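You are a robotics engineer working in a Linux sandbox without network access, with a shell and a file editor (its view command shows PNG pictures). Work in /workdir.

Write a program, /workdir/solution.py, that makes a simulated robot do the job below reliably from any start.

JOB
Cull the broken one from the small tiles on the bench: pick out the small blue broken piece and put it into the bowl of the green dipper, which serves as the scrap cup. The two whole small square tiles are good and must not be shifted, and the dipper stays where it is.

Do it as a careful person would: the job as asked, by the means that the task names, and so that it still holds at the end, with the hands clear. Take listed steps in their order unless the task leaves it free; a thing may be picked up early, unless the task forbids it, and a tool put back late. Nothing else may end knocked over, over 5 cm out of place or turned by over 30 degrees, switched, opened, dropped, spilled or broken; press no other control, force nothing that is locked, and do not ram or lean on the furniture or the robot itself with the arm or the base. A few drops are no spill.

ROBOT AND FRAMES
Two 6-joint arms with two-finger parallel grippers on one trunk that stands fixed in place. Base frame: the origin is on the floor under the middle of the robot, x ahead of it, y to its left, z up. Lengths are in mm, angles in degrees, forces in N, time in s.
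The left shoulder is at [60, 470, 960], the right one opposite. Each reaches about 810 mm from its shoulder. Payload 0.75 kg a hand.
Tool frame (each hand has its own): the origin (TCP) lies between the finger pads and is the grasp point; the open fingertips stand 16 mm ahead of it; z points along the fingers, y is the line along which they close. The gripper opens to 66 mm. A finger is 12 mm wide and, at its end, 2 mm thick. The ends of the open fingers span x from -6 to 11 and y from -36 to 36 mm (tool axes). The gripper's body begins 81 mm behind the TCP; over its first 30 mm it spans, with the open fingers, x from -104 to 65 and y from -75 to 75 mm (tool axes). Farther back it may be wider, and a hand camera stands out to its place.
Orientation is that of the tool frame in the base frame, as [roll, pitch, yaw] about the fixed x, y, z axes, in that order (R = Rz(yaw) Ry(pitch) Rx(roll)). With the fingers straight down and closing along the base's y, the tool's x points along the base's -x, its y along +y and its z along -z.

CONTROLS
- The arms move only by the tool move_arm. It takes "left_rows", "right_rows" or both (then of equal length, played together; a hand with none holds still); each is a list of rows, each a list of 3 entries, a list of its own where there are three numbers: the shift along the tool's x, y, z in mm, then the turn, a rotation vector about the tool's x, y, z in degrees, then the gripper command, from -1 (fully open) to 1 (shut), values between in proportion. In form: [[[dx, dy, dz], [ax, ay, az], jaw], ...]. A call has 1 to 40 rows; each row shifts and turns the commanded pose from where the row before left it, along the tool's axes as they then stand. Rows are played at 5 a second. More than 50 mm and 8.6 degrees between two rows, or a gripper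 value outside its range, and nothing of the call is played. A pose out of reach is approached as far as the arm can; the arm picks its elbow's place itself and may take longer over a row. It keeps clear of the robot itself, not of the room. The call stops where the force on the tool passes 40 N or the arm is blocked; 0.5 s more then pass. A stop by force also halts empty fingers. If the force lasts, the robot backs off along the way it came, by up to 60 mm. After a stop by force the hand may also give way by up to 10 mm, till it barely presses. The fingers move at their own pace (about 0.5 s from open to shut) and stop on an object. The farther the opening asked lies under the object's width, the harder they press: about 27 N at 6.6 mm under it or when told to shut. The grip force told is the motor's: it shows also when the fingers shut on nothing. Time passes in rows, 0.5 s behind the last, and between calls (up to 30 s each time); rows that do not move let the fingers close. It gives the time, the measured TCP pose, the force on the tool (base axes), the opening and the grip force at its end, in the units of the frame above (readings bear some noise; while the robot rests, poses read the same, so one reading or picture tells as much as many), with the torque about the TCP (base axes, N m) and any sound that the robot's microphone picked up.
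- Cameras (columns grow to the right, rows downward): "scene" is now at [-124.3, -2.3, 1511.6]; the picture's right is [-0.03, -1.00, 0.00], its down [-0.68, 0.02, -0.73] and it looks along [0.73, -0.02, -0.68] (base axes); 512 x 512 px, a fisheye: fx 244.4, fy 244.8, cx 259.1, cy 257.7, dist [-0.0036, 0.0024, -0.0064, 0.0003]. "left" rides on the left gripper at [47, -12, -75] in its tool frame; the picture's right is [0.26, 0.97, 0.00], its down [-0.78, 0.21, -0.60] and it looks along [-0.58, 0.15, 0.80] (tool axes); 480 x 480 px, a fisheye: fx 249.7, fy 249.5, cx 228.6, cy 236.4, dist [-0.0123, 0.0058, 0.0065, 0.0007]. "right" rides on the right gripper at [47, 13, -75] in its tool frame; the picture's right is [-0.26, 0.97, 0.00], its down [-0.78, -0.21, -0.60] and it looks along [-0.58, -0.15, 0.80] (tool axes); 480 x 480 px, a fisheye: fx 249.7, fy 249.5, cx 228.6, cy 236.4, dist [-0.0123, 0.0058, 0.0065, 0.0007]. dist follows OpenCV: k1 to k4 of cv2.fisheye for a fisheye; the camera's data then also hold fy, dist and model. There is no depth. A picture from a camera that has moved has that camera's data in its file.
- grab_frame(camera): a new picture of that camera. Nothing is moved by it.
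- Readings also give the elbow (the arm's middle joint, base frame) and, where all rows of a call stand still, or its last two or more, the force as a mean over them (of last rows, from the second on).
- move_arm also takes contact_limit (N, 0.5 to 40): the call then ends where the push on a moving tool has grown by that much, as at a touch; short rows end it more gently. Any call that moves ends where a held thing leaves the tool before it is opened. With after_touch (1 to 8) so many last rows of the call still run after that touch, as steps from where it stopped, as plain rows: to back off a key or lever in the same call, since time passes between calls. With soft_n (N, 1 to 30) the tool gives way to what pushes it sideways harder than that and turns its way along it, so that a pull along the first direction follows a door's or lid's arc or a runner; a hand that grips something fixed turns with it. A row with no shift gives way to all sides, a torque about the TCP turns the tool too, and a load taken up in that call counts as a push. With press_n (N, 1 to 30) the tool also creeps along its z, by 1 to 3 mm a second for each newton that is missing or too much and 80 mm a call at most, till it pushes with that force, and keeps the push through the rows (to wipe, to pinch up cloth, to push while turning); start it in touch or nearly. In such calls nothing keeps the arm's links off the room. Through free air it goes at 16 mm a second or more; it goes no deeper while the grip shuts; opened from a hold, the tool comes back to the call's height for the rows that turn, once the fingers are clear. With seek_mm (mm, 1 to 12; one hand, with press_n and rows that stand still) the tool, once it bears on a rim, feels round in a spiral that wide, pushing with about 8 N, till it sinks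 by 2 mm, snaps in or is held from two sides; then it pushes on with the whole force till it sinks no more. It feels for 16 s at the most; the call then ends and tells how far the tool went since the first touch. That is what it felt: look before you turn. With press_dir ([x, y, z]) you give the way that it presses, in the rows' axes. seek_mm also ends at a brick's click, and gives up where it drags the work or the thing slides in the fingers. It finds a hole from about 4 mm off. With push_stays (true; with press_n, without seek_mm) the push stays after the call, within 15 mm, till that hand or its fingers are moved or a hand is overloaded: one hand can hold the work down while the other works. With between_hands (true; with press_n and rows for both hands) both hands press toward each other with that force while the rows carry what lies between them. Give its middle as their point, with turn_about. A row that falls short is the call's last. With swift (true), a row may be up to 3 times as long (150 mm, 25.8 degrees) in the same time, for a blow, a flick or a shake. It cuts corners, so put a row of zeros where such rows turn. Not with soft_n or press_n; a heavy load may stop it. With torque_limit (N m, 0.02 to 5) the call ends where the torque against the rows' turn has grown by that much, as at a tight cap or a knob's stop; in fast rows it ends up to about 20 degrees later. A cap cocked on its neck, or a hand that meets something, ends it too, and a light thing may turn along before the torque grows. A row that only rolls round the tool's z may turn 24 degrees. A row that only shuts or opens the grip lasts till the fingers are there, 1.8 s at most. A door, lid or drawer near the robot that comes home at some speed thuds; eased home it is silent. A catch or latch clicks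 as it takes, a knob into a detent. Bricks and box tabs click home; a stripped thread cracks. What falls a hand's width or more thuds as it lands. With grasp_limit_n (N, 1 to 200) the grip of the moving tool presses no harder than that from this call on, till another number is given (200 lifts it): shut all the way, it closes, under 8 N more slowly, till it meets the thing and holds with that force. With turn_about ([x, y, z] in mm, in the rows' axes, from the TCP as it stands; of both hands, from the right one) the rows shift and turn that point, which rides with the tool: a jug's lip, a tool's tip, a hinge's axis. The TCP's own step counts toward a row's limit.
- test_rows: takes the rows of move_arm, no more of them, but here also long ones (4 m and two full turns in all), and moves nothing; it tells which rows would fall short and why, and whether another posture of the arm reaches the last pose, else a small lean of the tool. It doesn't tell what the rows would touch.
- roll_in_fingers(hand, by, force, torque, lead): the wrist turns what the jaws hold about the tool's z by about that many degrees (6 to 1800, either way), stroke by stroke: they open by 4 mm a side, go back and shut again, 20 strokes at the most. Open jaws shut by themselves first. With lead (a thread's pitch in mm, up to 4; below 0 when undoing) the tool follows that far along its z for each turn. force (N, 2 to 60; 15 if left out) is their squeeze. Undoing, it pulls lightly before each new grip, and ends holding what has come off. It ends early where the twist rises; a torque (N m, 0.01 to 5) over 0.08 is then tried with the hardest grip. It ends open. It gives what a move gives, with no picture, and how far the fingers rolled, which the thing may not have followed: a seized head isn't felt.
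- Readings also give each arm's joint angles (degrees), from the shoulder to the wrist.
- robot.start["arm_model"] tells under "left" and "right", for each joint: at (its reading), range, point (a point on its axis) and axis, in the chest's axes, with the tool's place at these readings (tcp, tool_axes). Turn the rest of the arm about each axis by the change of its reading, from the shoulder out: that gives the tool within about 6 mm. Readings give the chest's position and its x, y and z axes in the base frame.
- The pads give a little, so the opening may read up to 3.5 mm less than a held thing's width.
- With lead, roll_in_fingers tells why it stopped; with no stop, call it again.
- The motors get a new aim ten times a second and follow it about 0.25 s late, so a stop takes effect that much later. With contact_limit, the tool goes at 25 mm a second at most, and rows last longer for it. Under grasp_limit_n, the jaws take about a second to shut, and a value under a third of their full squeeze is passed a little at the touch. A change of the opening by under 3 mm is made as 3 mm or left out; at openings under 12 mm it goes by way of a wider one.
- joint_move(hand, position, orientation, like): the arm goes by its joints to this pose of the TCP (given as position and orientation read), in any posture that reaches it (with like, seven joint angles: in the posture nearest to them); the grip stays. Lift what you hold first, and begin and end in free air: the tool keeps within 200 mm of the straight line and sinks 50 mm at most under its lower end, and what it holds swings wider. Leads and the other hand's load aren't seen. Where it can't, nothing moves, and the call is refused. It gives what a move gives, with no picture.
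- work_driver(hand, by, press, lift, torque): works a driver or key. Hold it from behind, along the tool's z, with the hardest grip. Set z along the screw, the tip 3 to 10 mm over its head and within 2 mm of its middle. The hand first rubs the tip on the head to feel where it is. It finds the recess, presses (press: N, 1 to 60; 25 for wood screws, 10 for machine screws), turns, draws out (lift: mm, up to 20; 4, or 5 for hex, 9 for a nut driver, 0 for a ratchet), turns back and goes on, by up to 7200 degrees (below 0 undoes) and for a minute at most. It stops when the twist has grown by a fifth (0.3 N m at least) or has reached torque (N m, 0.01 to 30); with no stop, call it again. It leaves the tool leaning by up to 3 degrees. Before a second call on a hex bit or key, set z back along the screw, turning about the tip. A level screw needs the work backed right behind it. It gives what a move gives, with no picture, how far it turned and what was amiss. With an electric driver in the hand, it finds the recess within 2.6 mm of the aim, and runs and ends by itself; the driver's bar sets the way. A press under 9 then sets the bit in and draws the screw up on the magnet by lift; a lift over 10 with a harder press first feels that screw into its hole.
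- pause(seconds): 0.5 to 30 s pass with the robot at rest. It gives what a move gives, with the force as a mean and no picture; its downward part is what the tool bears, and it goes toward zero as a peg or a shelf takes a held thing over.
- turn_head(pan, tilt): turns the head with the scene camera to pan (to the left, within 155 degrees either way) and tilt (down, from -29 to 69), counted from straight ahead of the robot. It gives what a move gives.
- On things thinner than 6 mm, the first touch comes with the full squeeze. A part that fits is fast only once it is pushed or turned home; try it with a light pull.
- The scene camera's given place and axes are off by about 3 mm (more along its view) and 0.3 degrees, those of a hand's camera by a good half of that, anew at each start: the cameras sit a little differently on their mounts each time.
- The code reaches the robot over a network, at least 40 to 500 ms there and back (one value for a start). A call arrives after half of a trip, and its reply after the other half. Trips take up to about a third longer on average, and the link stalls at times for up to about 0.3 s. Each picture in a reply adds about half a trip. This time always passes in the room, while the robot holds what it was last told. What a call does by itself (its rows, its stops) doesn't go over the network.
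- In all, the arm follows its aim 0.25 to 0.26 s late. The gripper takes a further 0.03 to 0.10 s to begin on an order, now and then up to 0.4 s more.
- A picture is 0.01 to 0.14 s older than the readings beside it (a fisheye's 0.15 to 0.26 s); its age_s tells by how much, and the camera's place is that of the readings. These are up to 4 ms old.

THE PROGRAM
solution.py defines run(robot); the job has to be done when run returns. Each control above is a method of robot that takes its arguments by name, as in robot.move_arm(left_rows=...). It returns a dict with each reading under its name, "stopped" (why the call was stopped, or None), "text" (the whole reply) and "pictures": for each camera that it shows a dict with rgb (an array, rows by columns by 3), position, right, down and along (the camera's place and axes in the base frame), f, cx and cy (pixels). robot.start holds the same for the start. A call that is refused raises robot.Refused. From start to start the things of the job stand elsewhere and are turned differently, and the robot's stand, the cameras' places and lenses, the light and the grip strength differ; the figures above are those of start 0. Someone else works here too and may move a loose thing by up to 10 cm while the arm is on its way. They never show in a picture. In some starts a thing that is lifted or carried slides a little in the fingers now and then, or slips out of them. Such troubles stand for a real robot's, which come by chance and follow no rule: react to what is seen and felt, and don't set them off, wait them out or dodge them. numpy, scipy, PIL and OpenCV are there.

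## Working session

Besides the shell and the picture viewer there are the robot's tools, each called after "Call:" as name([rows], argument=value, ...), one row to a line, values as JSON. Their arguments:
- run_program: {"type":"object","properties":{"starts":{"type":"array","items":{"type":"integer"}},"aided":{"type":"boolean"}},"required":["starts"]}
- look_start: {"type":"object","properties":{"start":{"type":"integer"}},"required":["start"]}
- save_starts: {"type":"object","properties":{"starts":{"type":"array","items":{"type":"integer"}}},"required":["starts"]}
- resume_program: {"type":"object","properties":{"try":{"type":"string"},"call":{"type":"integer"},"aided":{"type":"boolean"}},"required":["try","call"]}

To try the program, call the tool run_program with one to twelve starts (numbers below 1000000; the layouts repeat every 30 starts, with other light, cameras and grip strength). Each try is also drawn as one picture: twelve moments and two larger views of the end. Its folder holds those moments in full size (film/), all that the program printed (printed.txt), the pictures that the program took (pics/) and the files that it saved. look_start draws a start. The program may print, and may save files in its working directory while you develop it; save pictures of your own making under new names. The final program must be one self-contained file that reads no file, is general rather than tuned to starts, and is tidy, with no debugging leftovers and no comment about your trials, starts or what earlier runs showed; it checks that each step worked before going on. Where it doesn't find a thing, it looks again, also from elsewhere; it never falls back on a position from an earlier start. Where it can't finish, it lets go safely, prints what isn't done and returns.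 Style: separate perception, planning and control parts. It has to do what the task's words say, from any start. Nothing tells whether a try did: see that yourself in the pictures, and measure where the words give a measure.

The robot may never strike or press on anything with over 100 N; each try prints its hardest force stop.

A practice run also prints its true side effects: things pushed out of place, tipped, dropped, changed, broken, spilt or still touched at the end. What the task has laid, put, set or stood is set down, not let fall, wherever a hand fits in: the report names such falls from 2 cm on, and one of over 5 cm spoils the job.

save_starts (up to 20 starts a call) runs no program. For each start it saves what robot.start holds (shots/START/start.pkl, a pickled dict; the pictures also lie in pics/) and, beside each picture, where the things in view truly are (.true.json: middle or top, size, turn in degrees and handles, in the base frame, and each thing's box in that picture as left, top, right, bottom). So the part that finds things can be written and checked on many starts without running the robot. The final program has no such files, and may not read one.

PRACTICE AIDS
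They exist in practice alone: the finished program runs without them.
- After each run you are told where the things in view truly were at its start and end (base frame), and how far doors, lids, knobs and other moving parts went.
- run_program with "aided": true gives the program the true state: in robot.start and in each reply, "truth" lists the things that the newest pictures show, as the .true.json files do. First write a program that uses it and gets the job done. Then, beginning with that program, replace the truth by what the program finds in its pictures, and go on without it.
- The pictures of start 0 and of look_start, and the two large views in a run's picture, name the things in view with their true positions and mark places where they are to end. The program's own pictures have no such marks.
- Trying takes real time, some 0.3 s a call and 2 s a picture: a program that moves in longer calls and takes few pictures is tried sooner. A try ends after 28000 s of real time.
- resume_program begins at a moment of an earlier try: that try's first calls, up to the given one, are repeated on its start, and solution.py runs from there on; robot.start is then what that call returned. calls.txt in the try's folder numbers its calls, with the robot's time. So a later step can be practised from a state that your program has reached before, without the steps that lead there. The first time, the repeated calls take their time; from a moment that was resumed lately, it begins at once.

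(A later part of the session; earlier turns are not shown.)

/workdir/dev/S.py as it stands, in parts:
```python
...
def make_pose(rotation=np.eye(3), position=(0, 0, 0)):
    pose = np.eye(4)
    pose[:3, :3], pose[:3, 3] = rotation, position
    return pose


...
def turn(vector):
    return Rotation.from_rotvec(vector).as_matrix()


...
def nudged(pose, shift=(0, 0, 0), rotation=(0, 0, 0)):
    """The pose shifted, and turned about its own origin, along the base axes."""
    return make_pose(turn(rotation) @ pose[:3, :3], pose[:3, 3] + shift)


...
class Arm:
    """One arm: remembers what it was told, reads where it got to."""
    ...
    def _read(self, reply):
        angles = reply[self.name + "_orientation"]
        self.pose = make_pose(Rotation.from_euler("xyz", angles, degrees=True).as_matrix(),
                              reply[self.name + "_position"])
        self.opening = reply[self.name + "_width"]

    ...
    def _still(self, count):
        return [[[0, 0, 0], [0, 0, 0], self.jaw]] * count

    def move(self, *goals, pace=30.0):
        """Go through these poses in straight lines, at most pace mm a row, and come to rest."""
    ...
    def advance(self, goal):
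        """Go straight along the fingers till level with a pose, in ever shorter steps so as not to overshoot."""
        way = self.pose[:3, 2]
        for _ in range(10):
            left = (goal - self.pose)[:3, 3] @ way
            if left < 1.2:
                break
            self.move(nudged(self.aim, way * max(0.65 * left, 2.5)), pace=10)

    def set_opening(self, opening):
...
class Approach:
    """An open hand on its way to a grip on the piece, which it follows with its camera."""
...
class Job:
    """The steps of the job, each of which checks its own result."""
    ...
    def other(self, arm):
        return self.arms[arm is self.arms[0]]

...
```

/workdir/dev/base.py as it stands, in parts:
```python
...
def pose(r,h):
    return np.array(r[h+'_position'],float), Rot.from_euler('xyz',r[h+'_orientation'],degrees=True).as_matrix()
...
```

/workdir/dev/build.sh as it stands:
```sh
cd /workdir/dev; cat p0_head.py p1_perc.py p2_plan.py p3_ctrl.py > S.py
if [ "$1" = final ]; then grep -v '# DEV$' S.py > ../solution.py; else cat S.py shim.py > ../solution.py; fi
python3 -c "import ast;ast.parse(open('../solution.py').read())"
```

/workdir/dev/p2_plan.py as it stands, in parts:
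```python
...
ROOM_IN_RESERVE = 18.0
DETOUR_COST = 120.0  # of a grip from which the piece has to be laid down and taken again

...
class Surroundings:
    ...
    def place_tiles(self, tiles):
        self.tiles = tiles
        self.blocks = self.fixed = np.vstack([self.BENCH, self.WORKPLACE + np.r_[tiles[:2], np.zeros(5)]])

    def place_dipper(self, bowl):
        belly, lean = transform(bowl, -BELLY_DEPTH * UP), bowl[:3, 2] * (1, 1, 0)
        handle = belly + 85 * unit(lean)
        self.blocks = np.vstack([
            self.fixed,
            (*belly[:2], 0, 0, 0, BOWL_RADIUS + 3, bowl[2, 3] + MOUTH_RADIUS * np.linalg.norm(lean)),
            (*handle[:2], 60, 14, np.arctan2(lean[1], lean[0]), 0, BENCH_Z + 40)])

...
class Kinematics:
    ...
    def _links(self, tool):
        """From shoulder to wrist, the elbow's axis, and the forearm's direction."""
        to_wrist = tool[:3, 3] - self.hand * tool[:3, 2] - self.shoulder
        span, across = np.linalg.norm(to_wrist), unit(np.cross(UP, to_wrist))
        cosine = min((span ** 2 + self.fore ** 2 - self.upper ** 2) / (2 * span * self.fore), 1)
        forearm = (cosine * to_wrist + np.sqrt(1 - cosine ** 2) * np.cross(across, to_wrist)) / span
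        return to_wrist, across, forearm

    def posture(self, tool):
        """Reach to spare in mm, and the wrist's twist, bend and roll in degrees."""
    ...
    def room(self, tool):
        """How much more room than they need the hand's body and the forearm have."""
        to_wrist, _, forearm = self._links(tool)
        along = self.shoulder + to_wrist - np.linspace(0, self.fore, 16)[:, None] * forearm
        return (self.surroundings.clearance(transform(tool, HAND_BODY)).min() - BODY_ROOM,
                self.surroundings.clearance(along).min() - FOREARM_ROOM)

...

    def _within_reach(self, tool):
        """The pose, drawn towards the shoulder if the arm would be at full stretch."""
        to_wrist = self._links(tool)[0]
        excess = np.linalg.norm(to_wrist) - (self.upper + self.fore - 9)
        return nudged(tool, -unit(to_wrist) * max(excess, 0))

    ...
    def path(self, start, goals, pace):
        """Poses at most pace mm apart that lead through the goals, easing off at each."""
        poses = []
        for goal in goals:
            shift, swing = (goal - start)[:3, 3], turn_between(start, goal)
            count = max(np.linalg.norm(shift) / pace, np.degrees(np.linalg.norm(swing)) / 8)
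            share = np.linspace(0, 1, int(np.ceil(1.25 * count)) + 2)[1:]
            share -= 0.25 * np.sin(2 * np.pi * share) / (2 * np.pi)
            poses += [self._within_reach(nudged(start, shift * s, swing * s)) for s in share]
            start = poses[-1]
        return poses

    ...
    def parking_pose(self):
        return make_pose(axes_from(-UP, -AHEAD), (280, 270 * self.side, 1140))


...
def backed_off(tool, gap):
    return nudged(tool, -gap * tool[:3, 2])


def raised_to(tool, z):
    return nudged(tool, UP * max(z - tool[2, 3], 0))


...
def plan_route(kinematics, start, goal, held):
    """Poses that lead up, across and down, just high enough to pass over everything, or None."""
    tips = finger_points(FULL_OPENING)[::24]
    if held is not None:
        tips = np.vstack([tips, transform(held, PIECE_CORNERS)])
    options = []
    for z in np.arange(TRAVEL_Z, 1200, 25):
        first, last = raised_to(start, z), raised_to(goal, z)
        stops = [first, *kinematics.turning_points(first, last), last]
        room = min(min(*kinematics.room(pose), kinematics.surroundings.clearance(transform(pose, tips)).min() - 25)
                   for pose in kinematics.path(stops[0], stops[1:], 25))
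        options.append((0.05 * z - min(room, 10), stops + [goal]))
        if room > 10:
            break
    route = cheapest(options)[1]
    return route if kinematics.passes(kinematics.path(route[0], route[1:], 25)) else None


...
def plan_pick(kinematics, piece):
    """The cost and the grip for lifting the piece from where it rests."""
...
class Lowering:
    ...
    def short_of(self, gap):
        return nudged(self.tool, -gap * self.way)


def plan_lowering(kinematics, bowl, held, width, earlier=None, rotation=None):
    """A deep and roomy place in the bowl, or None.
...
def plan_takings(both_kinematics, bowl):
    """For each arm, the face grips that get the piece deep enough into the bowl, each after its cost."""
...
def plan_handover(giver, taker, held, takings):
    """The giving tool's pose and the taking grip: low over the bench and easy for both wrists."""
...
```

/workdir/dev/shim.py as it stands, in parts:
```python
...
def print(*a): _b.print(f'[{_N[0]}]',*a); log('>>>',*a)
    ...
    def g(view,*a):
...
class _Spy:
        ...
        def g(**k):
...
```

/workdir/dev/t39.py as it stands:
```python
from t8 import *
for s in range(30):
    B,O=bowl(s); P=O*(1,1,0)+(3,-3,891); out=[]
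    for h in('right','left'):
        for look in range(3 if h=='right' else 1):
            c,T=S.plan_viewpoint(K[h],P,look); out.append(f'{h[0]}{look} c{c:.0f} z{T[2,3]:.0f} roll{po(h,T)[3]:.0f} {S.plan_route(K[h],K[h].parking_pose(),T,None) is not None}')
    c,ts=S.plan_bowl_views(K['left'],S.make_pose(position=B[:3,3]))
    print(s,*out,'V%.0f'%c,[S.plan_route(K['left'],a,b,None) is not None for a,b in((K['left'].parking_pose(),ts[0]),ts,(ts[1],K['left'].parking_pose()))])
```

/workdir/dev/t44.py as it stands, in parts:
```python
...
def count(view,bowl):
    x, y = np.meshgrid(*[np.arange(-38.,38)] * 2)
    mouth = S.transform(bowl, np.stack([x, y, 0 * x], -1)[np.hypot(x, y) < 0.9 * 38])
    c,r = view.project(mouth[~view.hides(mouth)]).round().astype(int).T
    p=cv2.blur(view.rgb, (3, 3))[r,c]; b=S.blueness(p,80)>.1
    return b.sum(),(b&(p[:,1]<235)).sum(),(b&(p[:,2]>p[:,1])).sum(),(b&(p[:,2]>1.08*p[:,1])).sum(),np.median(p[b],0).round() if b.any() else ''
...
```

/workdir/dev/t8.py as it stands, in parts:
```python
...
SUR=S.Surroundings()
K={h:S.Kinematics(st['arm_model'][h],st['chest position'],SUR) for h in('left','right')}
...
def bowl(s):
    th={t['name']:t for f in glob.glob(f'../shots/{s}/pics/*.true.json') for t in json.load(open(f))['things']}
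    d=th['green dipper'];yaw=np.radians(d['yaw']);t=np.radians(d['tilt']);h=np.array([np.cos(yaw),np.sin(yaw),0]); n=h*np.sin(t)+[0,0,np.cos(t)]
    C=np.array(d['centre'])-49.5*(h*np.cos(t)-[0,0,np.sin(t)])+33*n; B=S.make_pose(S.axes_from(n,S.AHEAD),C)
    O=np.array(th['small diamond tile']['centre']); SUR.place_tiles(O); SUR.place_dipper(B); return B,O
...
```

View /workdir/runs/014_start147/fits.png

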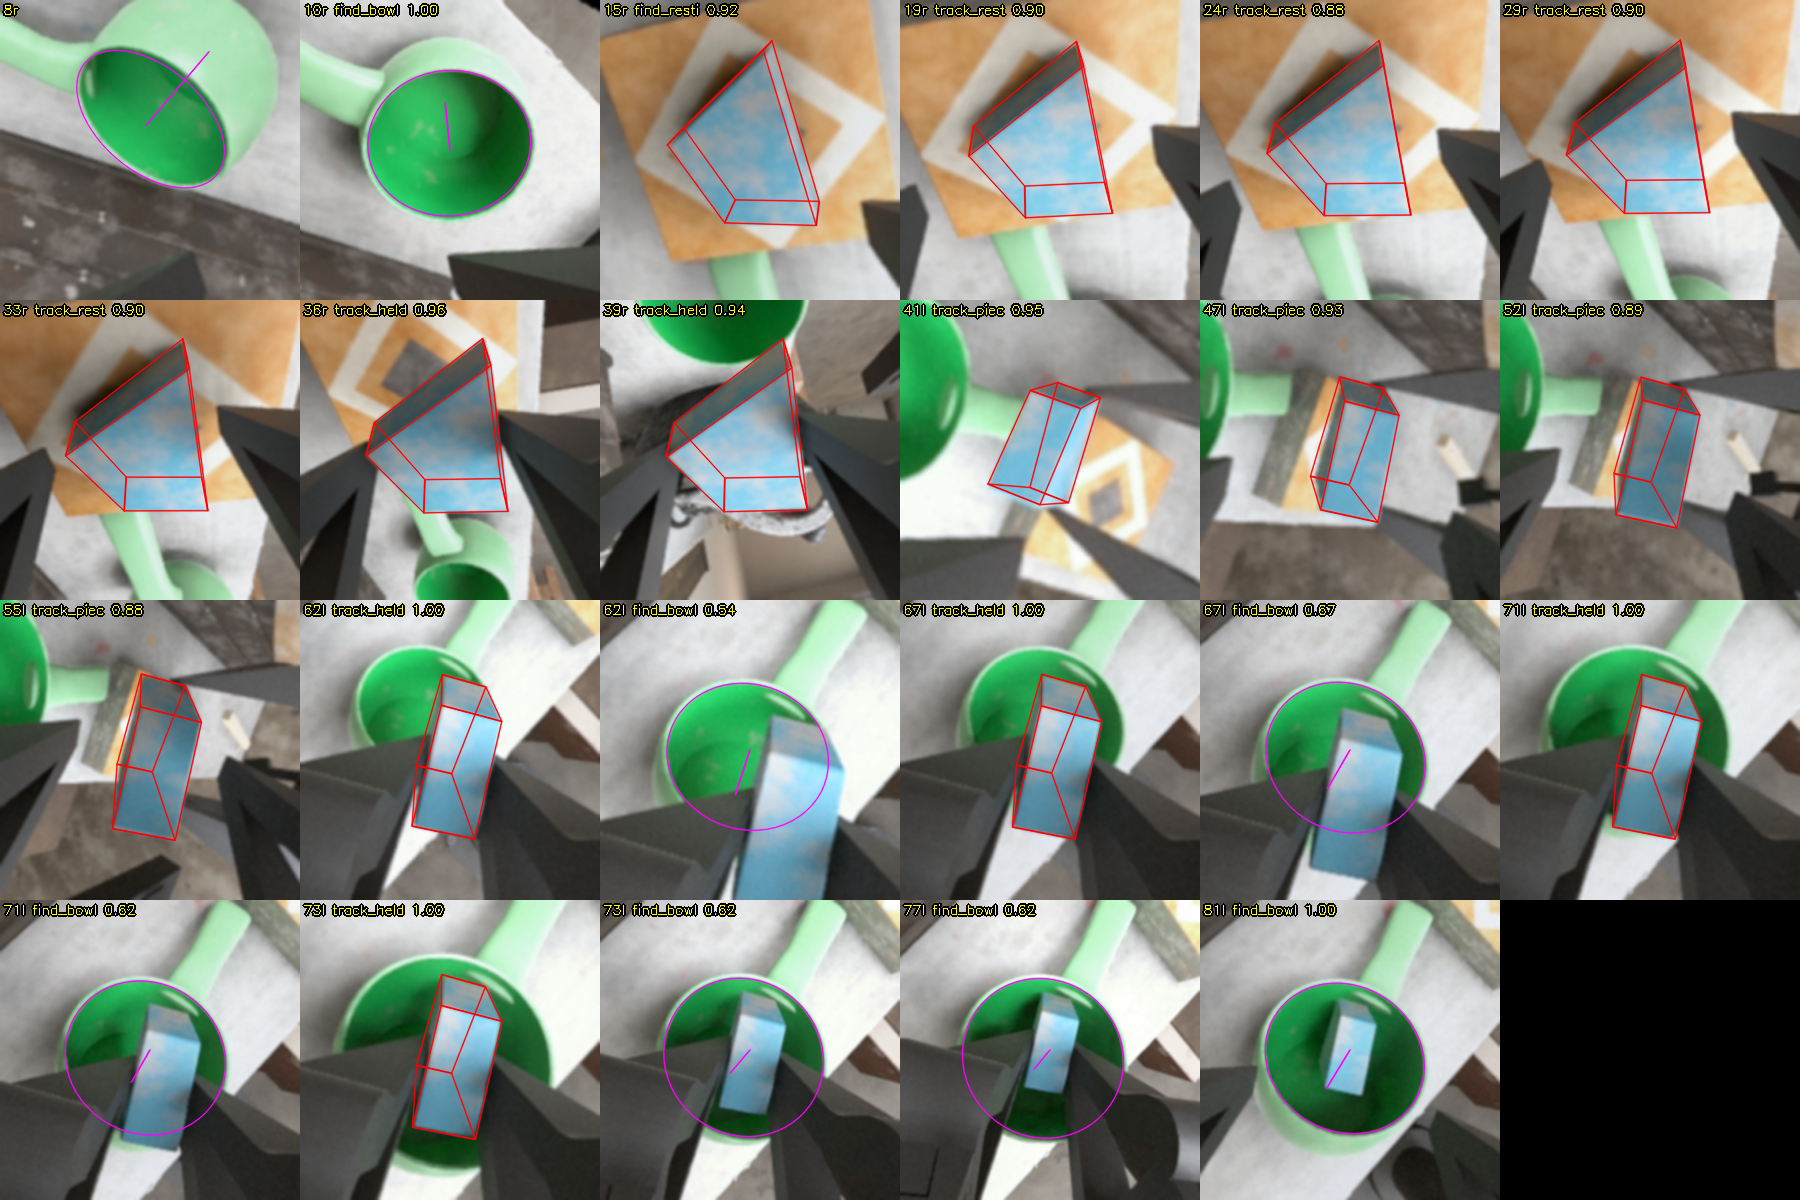

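```bash
cd /workdir/dev; python3 t39.py > /tmp/t39_old.txt; python3 - <<'E'
def sub(f,a,b):
    s=open(f).read(); assert s.count(a)==1,(f,a,s.count(a)); open(f,'w').write(s.replace(a,b))
sub('p2_plan.py','''    def _within_reach(self, tool):
        """The pose, drawn towards the shoulder if the arm would be at full stretch."""
        to_wrist = self._links(tool)[0]
        excess = np.linalg.norm(to_wrist) - (self.upper + self.fore - 9)
''','''    def within_reach(self, tool, spare=9):
        """The pose, drawn towards the shoulder if the arm would have less reach to spare."""
        to_wrist = self._links(tool)[0]
        excess = np.linalg.norm(to_wrist) - (self.upper + self.fore - spare)
''')
sub('p2_plan.py','self._within_reach(nudged','self.within_reach(nudged')
sub('p2_plan.py','''        first, last = raised_to(start, z), raised_to(goal, z)
''','''        # Near full stretch the joints' friction reads as a large force on the tool.
        first, last = (kinematics.within_reach(raised_to(end, z), 26) for end in (start, goal))
''')
E
sh build.sh; python3 t39.py > /tmp/t39_new.txt; diff /tmp/t39_old.txt /tmp/t39_new.txt; grep -c False /tmp/t39_new.txt
cat > t47.py <<'E'
from t8 import *
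S.log=lambda *a:None
for s in range(30):
    B,O=bowl(s); out=[]
    for ex in (-8,15):
      SUR.place_tiles(O+(ex,0,0)); SUR.place_dipper(B)
      P=S.make_pose(S.turn(S.UP*-np.pi/2),(O[0],O[1],891)); c,g=S.plan_pick(K['right'],P); held=np.linalg.inv(g.pose); T=S.nudged(P@g.pose,(-10,0,75))
      tk=S.plan_takings([K['right'],K['left']],B)[1]
      giving,grip=S.plan_handover(K['right'],K['left'],held,tk); H=np.linalg.inv(grip.pose); l=S.plan_lowering(K['left'],B,H,18); taking=giving@held@grip.pose
      for h,a,b,hh in(('right',T,S.nudged(giving,S.UP*15),held),('left',K['left'].parking_pose(),S.nudged(S.backed_off(taking,145),S.UP*40),None),('left',taking,l.short_of(95),H),('left',l.short_of(80),K['left'].parking_pose(),None)):
        r=S.plan_route(K[h],a,b,hh)
        if r is None: out.append('NONE'); continue
        p=K[h].path(a,r,20); out.append('z%.0f sp%3.0f rm%3.0f|'%(r[0][2,3],min(K[h].posture(x)[0] for x in p),min(min(K[h].room(x)) for x in p[4:])))
    print(s,*out,flush=True)
E
python3 t47.py
```

```text
0
0 z1020 sp 45 rm 24| z1140 sp 89 rm 74| z1045 sp 22 rm 34| z1034 sp 24 rm 14| z1020 sp 41 rm 25| z1140 sp 81 rm 73| z1045 sp 22 rm 39| z1015 sp 24 rm 12|
1 z1020 sp 45 rm 32| z1140 sp 96 rm 43| z1045 sp 21 rm 55| z1015 sp 25 rm 37| z1020 sp 45 rm 33| z1140 sp 85 rm 44| z1045 sp 21 rm 58| z1015 sp 25 rm 41|
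2 z1012 sp 22 rm 37| z1140 sp 85 rm 40| z1045 sp 21 rm 31| z1015 sp 24 rm 23| z1012 sp 22 rm 51| z1140 sp 93 rm 28| z1045 sp 21 rm 34| z1015 sp 24 rm 26|
3 z1012 sp 22 rm 37| z1140 sp 85 rm 40| z1045 sp 22 rm 48| z1015 sp 24 rm 33| z1012 sp 22 rm 51| z1140 sp 93 rm 28| z1045 sp 22 rm 50| z1015 sp 24 rm 36|
4 z1020 sp 81 rm 32| z1140 sp116 rm 39| z1045 sp 26 rm 49| z1020 sp 27 rm 30| z1020 sp 81 rm 32| z1140 sp107 rm 42| z1045 sp 26 rm 52| z1020 sp 27 rm 34|
5 z1020 sp 45 rm 32| z1140 sp 96 rm 43| z1045 sp  9 rm 58| z1020 sp 28 rm 75| z1020 sp 45 rm 33| z1140 sp 85 rm 44| z1045 sp  9 rm 61| z1020 sp 28 rm 86|
6 z1020 sp 81 rm 32| z1140 sp116 rm 39| z1045 sp 21 rm 58| z1035 sp 25 rm 44| z1020 sp 81 rm 32| z1140 sp107 rm 42| z1045 sp 21 rm 60| z1015 sp 25 rm 44|
7 z1020 sp106 rm 30| z1140 sp104 rm 30| z1045 sp 21 rm 45| z1117 sp 25 rm 65| z1020 sp102 rm 31| z1140 sp 95 rm 32| z1045 sp 21 rm 45| z1087 sp 25 rm 57|
8 z1020 sp106 rm 30| z1140 sp104 rm 30| z1045 sp  9 rm 29| z1116 sp 25 rm 56| z1020 sp102 rm 31| z1140 sp 95 rm 32| z1045 sp  9 rm 35| z1086 sp 24 rm 58|
9 z1020 sp 45 rm 32| z1140 sp 96 rm 43| z1045 sp 21 rm 39| z1015 sp 25 rm 28| z1020 sp 45 rm 33| z1140 sp 85 rm 44| z1045 sp 21 rm 43| z1015 sp 25 rm 31|
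10 z1020 sp 45 rm 32| z1140 sp 96 rm 43| z1045 sp  9 rm 46| z1016 sp 24 rm 47| z1020 sp 45 rm 33| z1140 sp 85 rm 44| z1045 sp  9 rm 49| z1016 sp 24 rm 50|
11 z1020 sp106 rm 30| z1140 sp104 rm 30| z1045 sp 21 rm 43| z1117 sp 24 rm 53| z1020 sp102 rm 31| z1140 sp 95 rm 32| z1045 sp 22 rm 42| z1087 sp 24 rm 44|
12 z1020 sp 45 rm 32| z1140 sp 96 rm 43| z1045 sp 21 rm 45| z1014 sp 24 rm 29| z1020 sp 45 rm 33| z1140 sp 85 rm 44| z1045 sp 21 rm 39| z1014 sp 24 rm 32|
13 z1020 sp 68 rm 32| z1140 sp 86 rm 33| z1045 sp 22 rm 46| z1088 sp 24 rm 55| z1020 sp 59 rm 34| z1140 sp 83 rm 31| z1045 sp 21 rm 49| z1015 sp 24 rm 31|
14 z1020 sp 57 rm 24| z1140 sp 85 rm 39| z1045 sp 21 rm 49| z1053 sp 24 rm 42| z1020 sp 39 rm 27| z1140 sp 78 rm 38| z1094 sp 21 rm -3| z1070 sp 25 rm  9|
15 z1020 sp 57 rm 24| z1140 sp 85 rm 39| z1020 sp 22 rm 33| z1014 sp 24 rm 12| z1020 sp 39 rm 27| z1140 sp 78 rm 38| z1020 sp 22 rm 37| z1014 sp 24 rm 17|
16 z1020 sp 45 rm 32| z1140 sp 96 rm 43| z1045 sp 21 rm 39| z1016 sp 24 rm 26| z1020 sp 45 rm 33| z1140 sp 85 rm 44| z1045 sp 21 rm 40| z1016 sp 24 rm 29|
17 z1020 sp 45 rm 32| z1140 sp 96 rm 43| z1045 sp 21 rm 33| z1014 sp 24 rm 22| z1020 sp 41 rm 25| z1140 sp 81 rm 73| z1020 sp 21 rm 31| z1014 sp 24 rm 24|
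18 z1020 sp 45 rm 32| z1140 sp 96 rm 43| z1045 sp 21 rm 60| z1014 sp 24 rm 47| z1020 sp 41 rm 25| z1140 sp 81 rm 73| z1020 sp 22 rm 56| z1014 sp 24 rm 50|
19 z1020 sp 81 rm 32| z1140 sp116 rm 39| z1045 sp  9 rm 34| z1069 sp 26 rm 58| z1020 sp 81 rm 32| z1140 sp107 rm 42| z1045 sp  9 rm 39| z1015 sp 26 rm 44|
20 z1020 sp 45 rm 32| z1140 sp 96 rm 43| z1045 sp  9 rm 52| z1015 sp 24 rm 62| z1020 sp 45 rm 33| z1140 sp 85 rm 44| z1045 sp  9 rm 55| z1015 sp 24 rm 70|
21 z1020 sp 97 rm 22| z1140 sp104 rm 40| z1020 sp 21 rm 46| z1085 sp 24 rm 49| z1020 sp 78 rm 23| z1140 sp 95 rm 39| z1020 sp 21 rm 48| z1014 sp 24 rm 28|
22 z1020 sp 45 rm 24| z1140 sp 89 rm 74| z1045 sp 21 rm 28| z1035 sp 25 rm 19| z1020 sp 41 rm 25| z1140 sp 81 rm 73| z1045 sp 21 rm 32| z1015 sp 25 rm 11|
23 z1012 sp 22 rm 28| z1140 sp 83 rm 75| z1045 sp 21 rm 35| z1016 sp 25 rm 31| z1012 sp 22 rm 51| z1140 sp 93 rm 28| z1045 sp 19 rm 15| z1016 sp 24 rm 10|
24 z1020 sp 45 rm 32| z1140 sp 96 rm 43| z1045 sp 21 rm 49| z1015 sp 24 rm 33| z1020 sp 45 rm 33| z1140 sp 85 rm 44| z1045 sp 21 rm 52| z1015 sp 24 rm 36|
25 z1012 sp 22 rm 37| z1140 sp 85 rm 40| z1045 sp 20 rm 66| z1018 sp 26 rm 78| z1012 sp 22 rm 51| z1140 sp 93 rm 28| z1045 sp 23 rm 61| z1018 sp 26 rm 87|
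26 z1020 sp 45 rm 32| z1140 sp 96 rm 43| z1045 sp 20 rm 36| z1015 sp 26 rm 24| z1020 sp 45 rm 33| z1140 sp 85 rm 44| z1045 sp 20 rm 38| z1015 sp 26 rm 27|
27 z1020 sp 57 rm 24| z1140 sp 85 rm 39| z1045 sp 22 rm 21| z1053 sp 24 rm 12| z1020 sp 39 rm 27| z1140 sp 78 rm 38| z1045 sp 22 rm 25| z1053 sp 24 rm 15|
28 z1012 sp 22 rm 37| z1140 sp 85 rm 40| z1045 sp 20 rm 65| z1017 sp 26 rm 57| z1012 sp 22 rm 51| z1140 sp 93 rm 28| z1045 sp 23 rm 60| z1017 sp 26 rm 63|
29 z1020 sp 81 rm 32| z1140 sp116 rm 39| z1045 sp 20 rm 35| z1053 sp 26 rm 37| z1020 sp 81 rm 32| z1140 sp107 rm 42| z1045 sp 20 rm 46| z1015 sp 26 rm 29|
```

```bash
cd /workdir/dev; python3 - <<'E'
def sub(f,a,b):
    s=open(f).read(); assert s.count(a)==1,(f,a,s.count(a)); open(f,'w').write(s.replace(a,b))
sub('p2_plan.py','''    def within_reach(self, tool, spare=9):
        """The pose, drawn towards the shoulder if the arm would have less reach to spare."""
''','''    def within_reach(self, tool, spare=EASY_SPARE):
        """The pose, drawn towards the shoulder if the arm would have less reach to spare."""
''')
sub('p2_plan.py','''            poses += [self.within_reach(nudged(start, shift * s, swing * s)) for s in share]
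''','''            spare = np.clip(min(self.posture(start)[0], self.posture(goal)[0]), LEAST_SPARE, EASY_SPARE)
            poses += [self.within_reach(nudged(start, shift * s, swing * s), spare) for s in share]
''')
sub('p2_plan.py','''        # Near full stretch the joints' friction reads as a large force on the tool.
        first, last = (kinematics.within_reach(raised_to(end, z), 26) for end in (start, goal))
''','''        first, last = (kinematics.within_reach(raised_to(end, z)) for end in (start, goal))
''')
sub('p2_plan.py','''DETOUR_COST =''','''LEAST_SPARE = 9.0  # of the arm's reach
EASY_SPARE = 26.0  # with less, the joints' friction reads as a large force on the tool
DETOUR_COST =''')
E
sh build.sh; python3 t39.py > /tmp/t39_new.txt; diff /tmp/t39_old.txt /tmp/t39_new.txt; python3 t47.py | awk '{print}' | cut -c1-200
```

```text
0 z1020 sp 45 rm 24| z1140 sp 89 rm 74| z1045 sp 22 rm 34| z1034 sp 24 rm 14| z1020 sp 41 rm 25| z1140 sp 81 rm 73| z1045 sp 22 rm 39| z1015 sp 24 rm 12|
1 z1020 sp 45 rm 32| z1140 sp 96 rm 43| z1045 sp 21 rm 55| z1015 sp 25 rm 37| z1020 sp 45 rm 33| z1140 sp 85 rm 44| z1045 sp 21 rm 58| z1015 sp 25 rm 41|
2 z1012 sp 22 rm 37| z1140 sp 85 rm 40| z1045 sp 21 rm 31| z1015 sp 24 rm 23| z1012 sp 22 rm 51| z1140 sp 93 rm 28| z1045 sp 21 rm 34| z1015 sp 24 rm 26|
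3 z1012 sp 22 rm 37| z1140 sp 85 rm 40| z1045 sp 22 rm 48| z1015 sp 24 rm 33| z1012 sp 22 rm 51| z1140 sp 93 rm 28| z1045 sp 22 rm 50| z1015 sp 24 rm 36|
4 z1020 sp 81 rm 32| z1140 sp116 rm 39| z1045 sp 26 rm 49| z1020 sp 27 rm 30| z1020 sp 81 rm 32| z1140 sp107 rm 42| z1045 sp 26 rm 52| z1020 sp 27 rm 34|
5 z1020 sp 45 rm 32| z1140 sp 96 rm 43| z1070 sp 26 rm 70| z1020 sp 28 rm 75| z1020 sp 45 rm 33| z1140 sp 85 rm 44| z1070 sp 26 rm 71| z1020 sp 28 rm 86|
6 z1020 sp 81 rm 32| z1140 sp116 rm 39| z1045 sp 21 rm 58| z1035 sp 25 rm 44| z1020 sp 81 rm 32| z1140 sp107 rm 42| z1045 sp 21 rm 60| z1015 sp 25 rm 44|
7 z1020 sp106 rm 30| z1140 sp104 rm 30| z1045 sp 21 rm 45| z1117 sp 25 rm 65| z1020 sp102 rm 31| z1140 sp 95 rm 32| z1045 sp 21 rm 45| z1087 sp 25 rm 57|
8 z1020 sp106 rm 30| z1140 sp104 rm 30| z1045 sp 21 rm 36| z1116 sp 25 rm 56| z1020 sp102 rm 31| z1140 sp 95 rm 32| z1045 sp 21 rm 38| z1086 sp 24 rm 58|
9 z1020 sp 45 rm 32| z1140 sp 96 rm 43| z1045 sp 21 rm 39| z1015 sp 25 rm 28| z1020 sp 45 rm 33| z1140 sp 85 rm 44| z1045 sp 21 rm 43| z1015 sp 25 rm 31|
10 z1020 sp 45 rm 32| z1140 sp 96 rm 43| z1045 sp 21 rm 48| z1016 sp 24 rm 47| z1020 sp 45 rm 33| z1140 sp 85 rm 44| z1045 sp 21 rm 51| z1016 sp 24 rm 50|
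11 z1020 sp106 rm 30| z1140 sp104 rm 30| z1045 sp 21 rm 43| z1117 sp 24 rm 53| z1020 sp102 rm 31| z1140 sp 95 rm 32| z1045 sp 22 rm 42| z1087 sp 24 rm 44|
12 z1020 sp 45 rm 32| z1140 sp 96 rm 43| z1045 sp 21 rm 45| z1014 sp 24 rm 29| z1020 sp 45 rm 33| z1140 sp 85 rm 44| z1045 sp 21 rm 39| z1014 sp 24 rm 32|
13 z1020 sp 68 rm 32| z1140 sp 86 rm 33| z1045 sp 22 rm 46| z1088 sp 24 rm 55| z1020 sp 59 rm 34| z1140 sp 83 rm 31| z1045 sp 22 rm 49| z1015 sp 24 rm 31|
14 z1020 sp 57 rm 24| z1140 sp 85 rm 39| z1045 sp 21 rm 49| z1053 sp 24 rm 42| z1020 sp 39 rm 27| z1140 sp 78 rm 38| z1094 sp 21 rm -3| z1070 sp 25 rm  9|
15 z1020 sp 57 rm 24| z1140 sp 85 rm 39| z1020 sp 22 rm 33| z1014 sp 24 rm 12| z1020 sp 39 rm 27| z1140 sp 78 rm 38| z1020 sp 22 rm 37| z1014 sp 24 rm 17|
16 z1020 sp 45 rm 32| z1140 sp 96 rm 43| z1045 sp 21 rm 39| z1016 sp 24 rm 26| z1020 sp 45 rm 33| z1140 sp 85 rm 44| z1045 sp 21 rm 40| z1016 sp 24 rm 29|
17 z1020 sp 45 rm 32| z1140 sp 96 rm 43| z1045 sp 21 rm 33| z1014 sp 24 rm 22| z1020 sp 41 rm 25| z1140 sp 81 rm 73| z1020 sp 21 rm 31| z1014 sp 24 rm 24|
18 z1020 sp 45 rm 32| z1140 sp 96 rm 43| z1045 sp 21 rm 60| z1014 sp 24 rm 47| z1020 sp 41 rm 25| z1140 sp 81 rm 73| z1020 sp 22 rm 56| z1014 sp 24 rm 50|
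19 z1020 sp 81 rm 32| z1140 sp116 rm 39| z1045 sp 20 rm 41| z1069 sp 26 rm 58| z1020 sp 81 rm 32| z1140 sp107 rm 42| z1045 sp 20 rm 44| z1015 sp 26 rm 44|
20 z1020 sp 45 rm 32| z1140 sp 96 rm 43| z1045 sp 21 rm 53| z1015 sp 24 rm 62| z1020 sp 45 rm 33| z1140 sp 85 rm 44| z1045 sp 21 rm 55| z1015 sp 24 rm 70|
21 z1020 sp 97 rm 22| z1140 sp104 rm 40| z1020 sp 21 rm 46| z1085 sp 24 rm 49| z1020 sp 78 rm 23| z1140 sp 95 rm 39| z1020 sp 21 rm 48| z1014 sp 24 rm 28|
22 z1020 sp 45 rm 24| z1140 sp 89 rm 74| z1045 sp 21 rm 28| z1035 sp 25 rm 19| z1020 sp 41 rm 25| z1140 sp 81 rm 73| z1045 sp 21 rm 32| z1015 sp 25 rm 11|
23 z1012 sp 22 rm 28| z1140 sp 83 rm 75| z1045 sp 21 rm 35| z1016 sp 25 rm 31| z1012 sp 22 rm 51| z1140 sp 93 rm 28| z1045 sp 21 rm 15| z1016 sp 24 rm 10|
24 z1020 sp 45 rm 32| z1140 sp 96 rm 43| z1045 sp 21 rm 49| z1015 sp 24 rm 33| z1020 sp 45 rm 33| z1140 sp 85 rm 44| z1045 sp 21 rm 52| z1015 sp 24 rm 36|
25 z1012 sp 22 rm 37| z1140 sp 85 rm 40| z1045 sp 26 rm 66| z1018 sp 26 rm 78| z1012 sp 22 rm 51| z1140 sp 93 rm 28| z1045 sp 26 rm 61| z1018 sp 26 rm 87|
26 z1020 sp 45 rm 32| z1140 sp 96 rm 43| z1045 sp 20 rm 36| z1015 sp 26 rm 24| z1020 sp 45 rm 33| z1140 sp 85 rm 44| z1045 sp 20 rm 38| z1015 sp 26 rm 27|
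27 z1020 sp 57 rm 24| z1140 sp 85 rm 39| z1045 sp 22 rm 21| z1053 sp 24 rm 12| z1020 sp 39 rm 27| z1140 sp 78 rm 38| z1045 sp 22 rm 25| z1053 sp 24 rm 15|
28 z1012 sp 22 rm 37| z1140 sp 85 rm 40| z1045 sp 25 rm 65| z1017 sp 26 rm 57| z1012 sp 22 rm 51| z1140 sp 93 rm 28| z1045 sp 25 rm 60| z1017 sp 26 rm 63|
29 z1020 sp 81 rm 32| z1140 sp116 rm 39| z1045 sp 20 rm 35| z1053 sp 26 rm 37| z1020 sp 81 rm 32| z1140 sp107 rm 42| z1045 sp 20 rm 46| z1015 sp 26 rm 29|
```

```bash
cd /workdir/dev; for r in ../runs/014*; do echo "== $r"; grep -h 'miss\|Setback' $r/dev.txt | sed 's/ *gap //; s/ miss//' | tr '\n' ' ' | tr -s ' '; echo; done
```

```text
== ../runs/014_start147
45 [ 3.6 -2.2 4.7] 25 [-3.5 -0.8 0.7] 12 [-1.5 0.3 0. ] 0 [-2.8 -1.6 0.8] 60 [ 4.6 -7.4 2.4] 30 [-3. -2.4 4.7] 0 [ 0.2 -0.6 -1.3] 70 [-2.4 -1.5 7.7] 45 [-2.4 2. 2.7] 20 [-1. -1.4 -1.4] 
== ../runs/014_start163
45 [ 7.2 -5. 0.3] 25 [3.2 1.6 3.9] 12 [ 2. -0.1 1.8] 0 [ 2.5 -2.6 -0.1] 60 [0.4 3.9 0.4] 30 [-0.4 2.1 1.3] 0 [0.9 2.5 2.4] 70 [ 1.9 -0.4 -1. ] 45 [1.2 0.5 2.7] 20 [0.4 0.7 1.7] 
== ../runs/014_start168
45 [-3.2 -1.3 0.2] 25 [-1.6 -1.5 5. ] 12 [-2.3 -1.7 -1.7] 0 [-7. -5.2 0.8] 25 [-2.3 0.3 -0.5] 12 [-1.1 1.2 2.2] 0 [-1.1 -0.4 0.9] 60 [ 9.3 2.6 -14.2] 60 [-0.1 -0.4 -6.1] 30 [-0.2 -0. 0.8] 0 [-0.2 -1.7 -0.5] 70 [ 2. -0.9 0. ] 45 [ 1.4 -0.4 0.5] 20 [ 0.9 -1.2 -2.2] 
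== ../runs/014_start83
45 [ 2.6 -2.1 7. ] 25 [-1.4 1.2 1.2] 12 [-0.4 1. 6.6] 12 [-2.2 -1.7 -3.7] 0 [-4.3 -2.5 1.2] >>> Setback: the right arm was stopped: stopped in row 8 (right hand): the force on the tool passed its limit at 40 N (the readings are from after the stop); the commanded pose is now the measured one. 60 [-6.8 6.1 7.1] 30 [ 1.3 2.2 -0.7] 0 [-2.3 1.7 2.6] 70 [-0.1 0.2 -0.2] 45 [-1. -0.5 -0.1] 20 [2.7 1.5 6.9] 
== ../runs/014_start84
45 [ 0.9 -2.5 3.5] 25 [-0.1 -1. 2.8] 12 [-1.9 -0.4 -2.1] 0 [ 0.4 -1.7 2.6] 60 [ 2.7 -3.1 1.2] 30 [-3.7 -0.2 4.7] 0 [ 0.1 0. -0.6] 70 [-0.1 -0.7 -1.5] 45 [ 1.2 -1.5 2.3] 20 [ 1.1 -1.6 3.2] 
== ../runs/014_start85
45 [-1.5 -2.7 -2.5] 25 [1.2 0.4 6.1] 12 [-0.9 1.9 -1.4] 0 [0.3 2. 0.5] 60 [-1.1 6. 6.3] 30 [0. 1.6 3.1] 0 [5.2 7.6 2. ] 0 [2.4 3.7 3.6] 0 [-1. 1.2 3.1] 70 [ 1.5 0.2 -4.5] 45 [2.1 0.2 9.8] 20 [ 1.4 -0.8 2.5] 
== ../runs/014_start86
45 [ 1.5 -3.1 -0.3] 25 [3. 1. 4.4] 12 [ 1.9 0.3 -1.7] 0 [-3.8 -4.3 -0. ] 60 [-1.9 -1.9 -1. ] 30 [-1.4 0.1 0.2] 0 [-0.1 -0. 0.1] 70 [ 0.3 -1.5 0.1] 45 [-0.2 0.9 -2.4] 20 [-2.3 0.8 -6.6] 
== ../runs/014_start88
45 [-0.9 0.3 1.9] 25 [2.2 2.7 5.3] 12 [-0.9 2.3 -1.3] 0 [-0. 2. 1.2] 60 [-8.5 1.6 6.9] 30 [-0.5 -1.3 -1.1] 0 [-2. -2.7 4.2] 0 [-1.5 -2.1 -1.6] 70 [-2. 0.2 -0.2] 45 [ 0.4 0.5 -0.7] 20 [0.4 1.8 0.7] 
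== ../runs/014_start89
45 [0.6 2.6 0.1] 25 [1.5 3.4 3.1] 12 [ 1.3 0.4 -1.9] 0 [ 0.7 -1.6 -0.3] 60 [-2.3 1.9 4.7] 30 [-0.9 -0.3 0. ] 0 [-0.1 1. -0.1] 70 [-1.5 1. 0.2] 45 [-1.5 -1.4 -5.9] 20 [-0.5 -0.6 1.7] 
== ../runs/014_start90
45 [ 4.8 -1. 5.5] 25 [-1.3 -0.5 -1.1] 12 [ 0.7 -0.1 -1.4] 0 [-8.6 -3.3 0.3] 25 [ 2.4 -1.4 0. ] 12 [-0.4 0.9 -1.2] 0 [-1.6 -2.5 -0.5] 60 [ 5.9 -1.4 -4.4] 30 [-1.8 0. 3.3] 0 [ 2.1 -3. -3.4] 0 [-2.7 2. 1.9] 70 [-2.1 0.1 0.6] 45 [-1.1 -2.1 -0.1] 20 [-1.5 -0.3 -1.9] 
== ../runs/014_start91
45 [3.4 2.5 7.3] 25 [-2.4 3. -1.6] 12 [-0.9 3.1 0.2] 0 [-1.9 4.6 -1.6] 60 [-2.3 5.9 2.9] 30 [ 1.2 -1.4 -0.6] 0 [-0.8 -0.2 0.1] 70 [-0. -0.2 0.7] 45 [ 0.5 1.5 -4.2] 20 [0.5 0.3 2.6] 
== ../runs/014_start93
45 [-0.6 -1.7 -3.4] 25 [1.3 0.4 3.3] 12 [ 0.4 0.9 -1.3] 0 [-3.1 -4.5 3.1] 25 [-4.6 4.2 -0.7] 12 [ 0.4 1.7 -0.3] 0 [ 1.1 0.6 -0.7] 60 [ 2.9 2.9 -6.1] 30 [4.2 9.9 4.3] 30 [ 0.8 2.5 -0.8] 0 [-0.6 4.7 3.9] 0 [0.8 2.8 1.1] 70 [-1. -0.4 -3. ] 45 [-0.4 1.4 -2. ] 20 [2.2 3. 6.8] 
```

```bash
cd /workdir/dev; python3 - <<'E'
def sub(f,a,b):
    s=open(f).read(); assert s.count(a)==1,(f,a,s.count(a)); open(f,'w').write(s.replace(a,b))
sub('p3_ctrl.py','''        """Go straight along the fingers till level with a pose, in ever shorter steps so as not to overshoot."""
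        way = self.pose[:3, 2]
        for _ in range(10):
            left = (goal - self.pose)[:3, 3] @ way
            if left < 1.2:
                break
            self.move(nudged(self.aim, way * max(0.65 * left, 2.5)), pace=10)
''','''        """Go on till level with a pose, in ever shorter steps so as not to overshoot, the last ones straight."""
        way = self.pose[:3, 2]
        for _ in range(10):
            rest = (goal - self.pose)[:3, 3]
            if rest @ way < 1.2:
                break
            self.move(nudged(self.aim, 0.65 * rest if rest @ way > 4 else 2.5 * way), pace=10)
''')
E
cat > inject.py <<'E'

# ---- fault injection (development only) ----
_MODES='@MODES@'
_S={'mode':None,'done':False,'arm':None}
def _once(m):
    if _S['mode']==m and not _S['done']:
        _S['done']=True; print('INJECT',m); return True
def _drop(arm):
    arm._play([[[0,0,0],[0,0,0],-.9]]*3); arm._play(arm._still(3))
_play0=Arm._play
def _play(s,rows):
    if _S['arm'] is s and len(rows)>10:
        _S['arm']=None; k=int(len(rows)*_S['at'])
        if _S['mode'] in 'BD':
            rows=[[d,a,-.9 if k<=i<k+3 else j] for i,(d,a,j) in enumerate(rows)]
        else:
            s.robot.move_arm(**{s.name+'_rows':s._still(4)},grasp_limit_n=1); _play0(s,rows)
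            s._read(s.robot.move_arm(**{s.name+'_rows':s._still(4)},grasp_limit_n=200)); return
    _play0(s,rows)
Arm._play=_play
_ho=Job.hand_over
def _hand_over(s,g):
    if _once('A'): _drop(g)
    if _once('B') or _once('H'): _S['arm']=g
    _ho(s,g)
    if _once('C'): _drop(s.other(g))
    if _once('D') or _once('I'): _S['arm']=s.other(g)
    if _once('E'): s.bowl=nudged(s.bowl,_S['d']*(55+45*_S['at']))
    if _once('F'): s.bowl=nudged(s.bowl,_S['d']*(15+35*_S['at']))
Job.hand_over=_hand_over
_cd=Approach.come_down
def _come_down(s):
    if _once('G'): s.piece=nudged(s.piece,_S['d']*(10+25*_S['at']))
    _cd(s)
Approach.come_down=_come_down
_run2=run
def run(robot):
    r=np.random.default_rng(int(robot.start['pictures']['scene']['rgb'].sum()))
    a=r.uniform(1.6,4.7); _S.update(mode=_MODES[r.integers(len(_MODES))],at=r.uniform(.3,.9),d=np.array([np.cos(a),np.sin(a),0]))
    _run2(robot)
E
cat > build.sh <<'E'
cd /workdir/dev; cat p0_head.py p1_perc.py p2_plan.py p3_ctrl.py > S.py
if [ "$1" = final ]; then grep -v '# DEV$' S.py > ../solution.py; else cat S.py shim.py > ../solution.py; fi
if [ "$1" = inject ]; then sed "s/@MODES@/$2/" inject.py >> ../solution.py; fi
python3 -c "import ast;ast.parse(open('../solution.py').read())"
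E
sh build.sh inject ABCD
```

```text
(no output)
```

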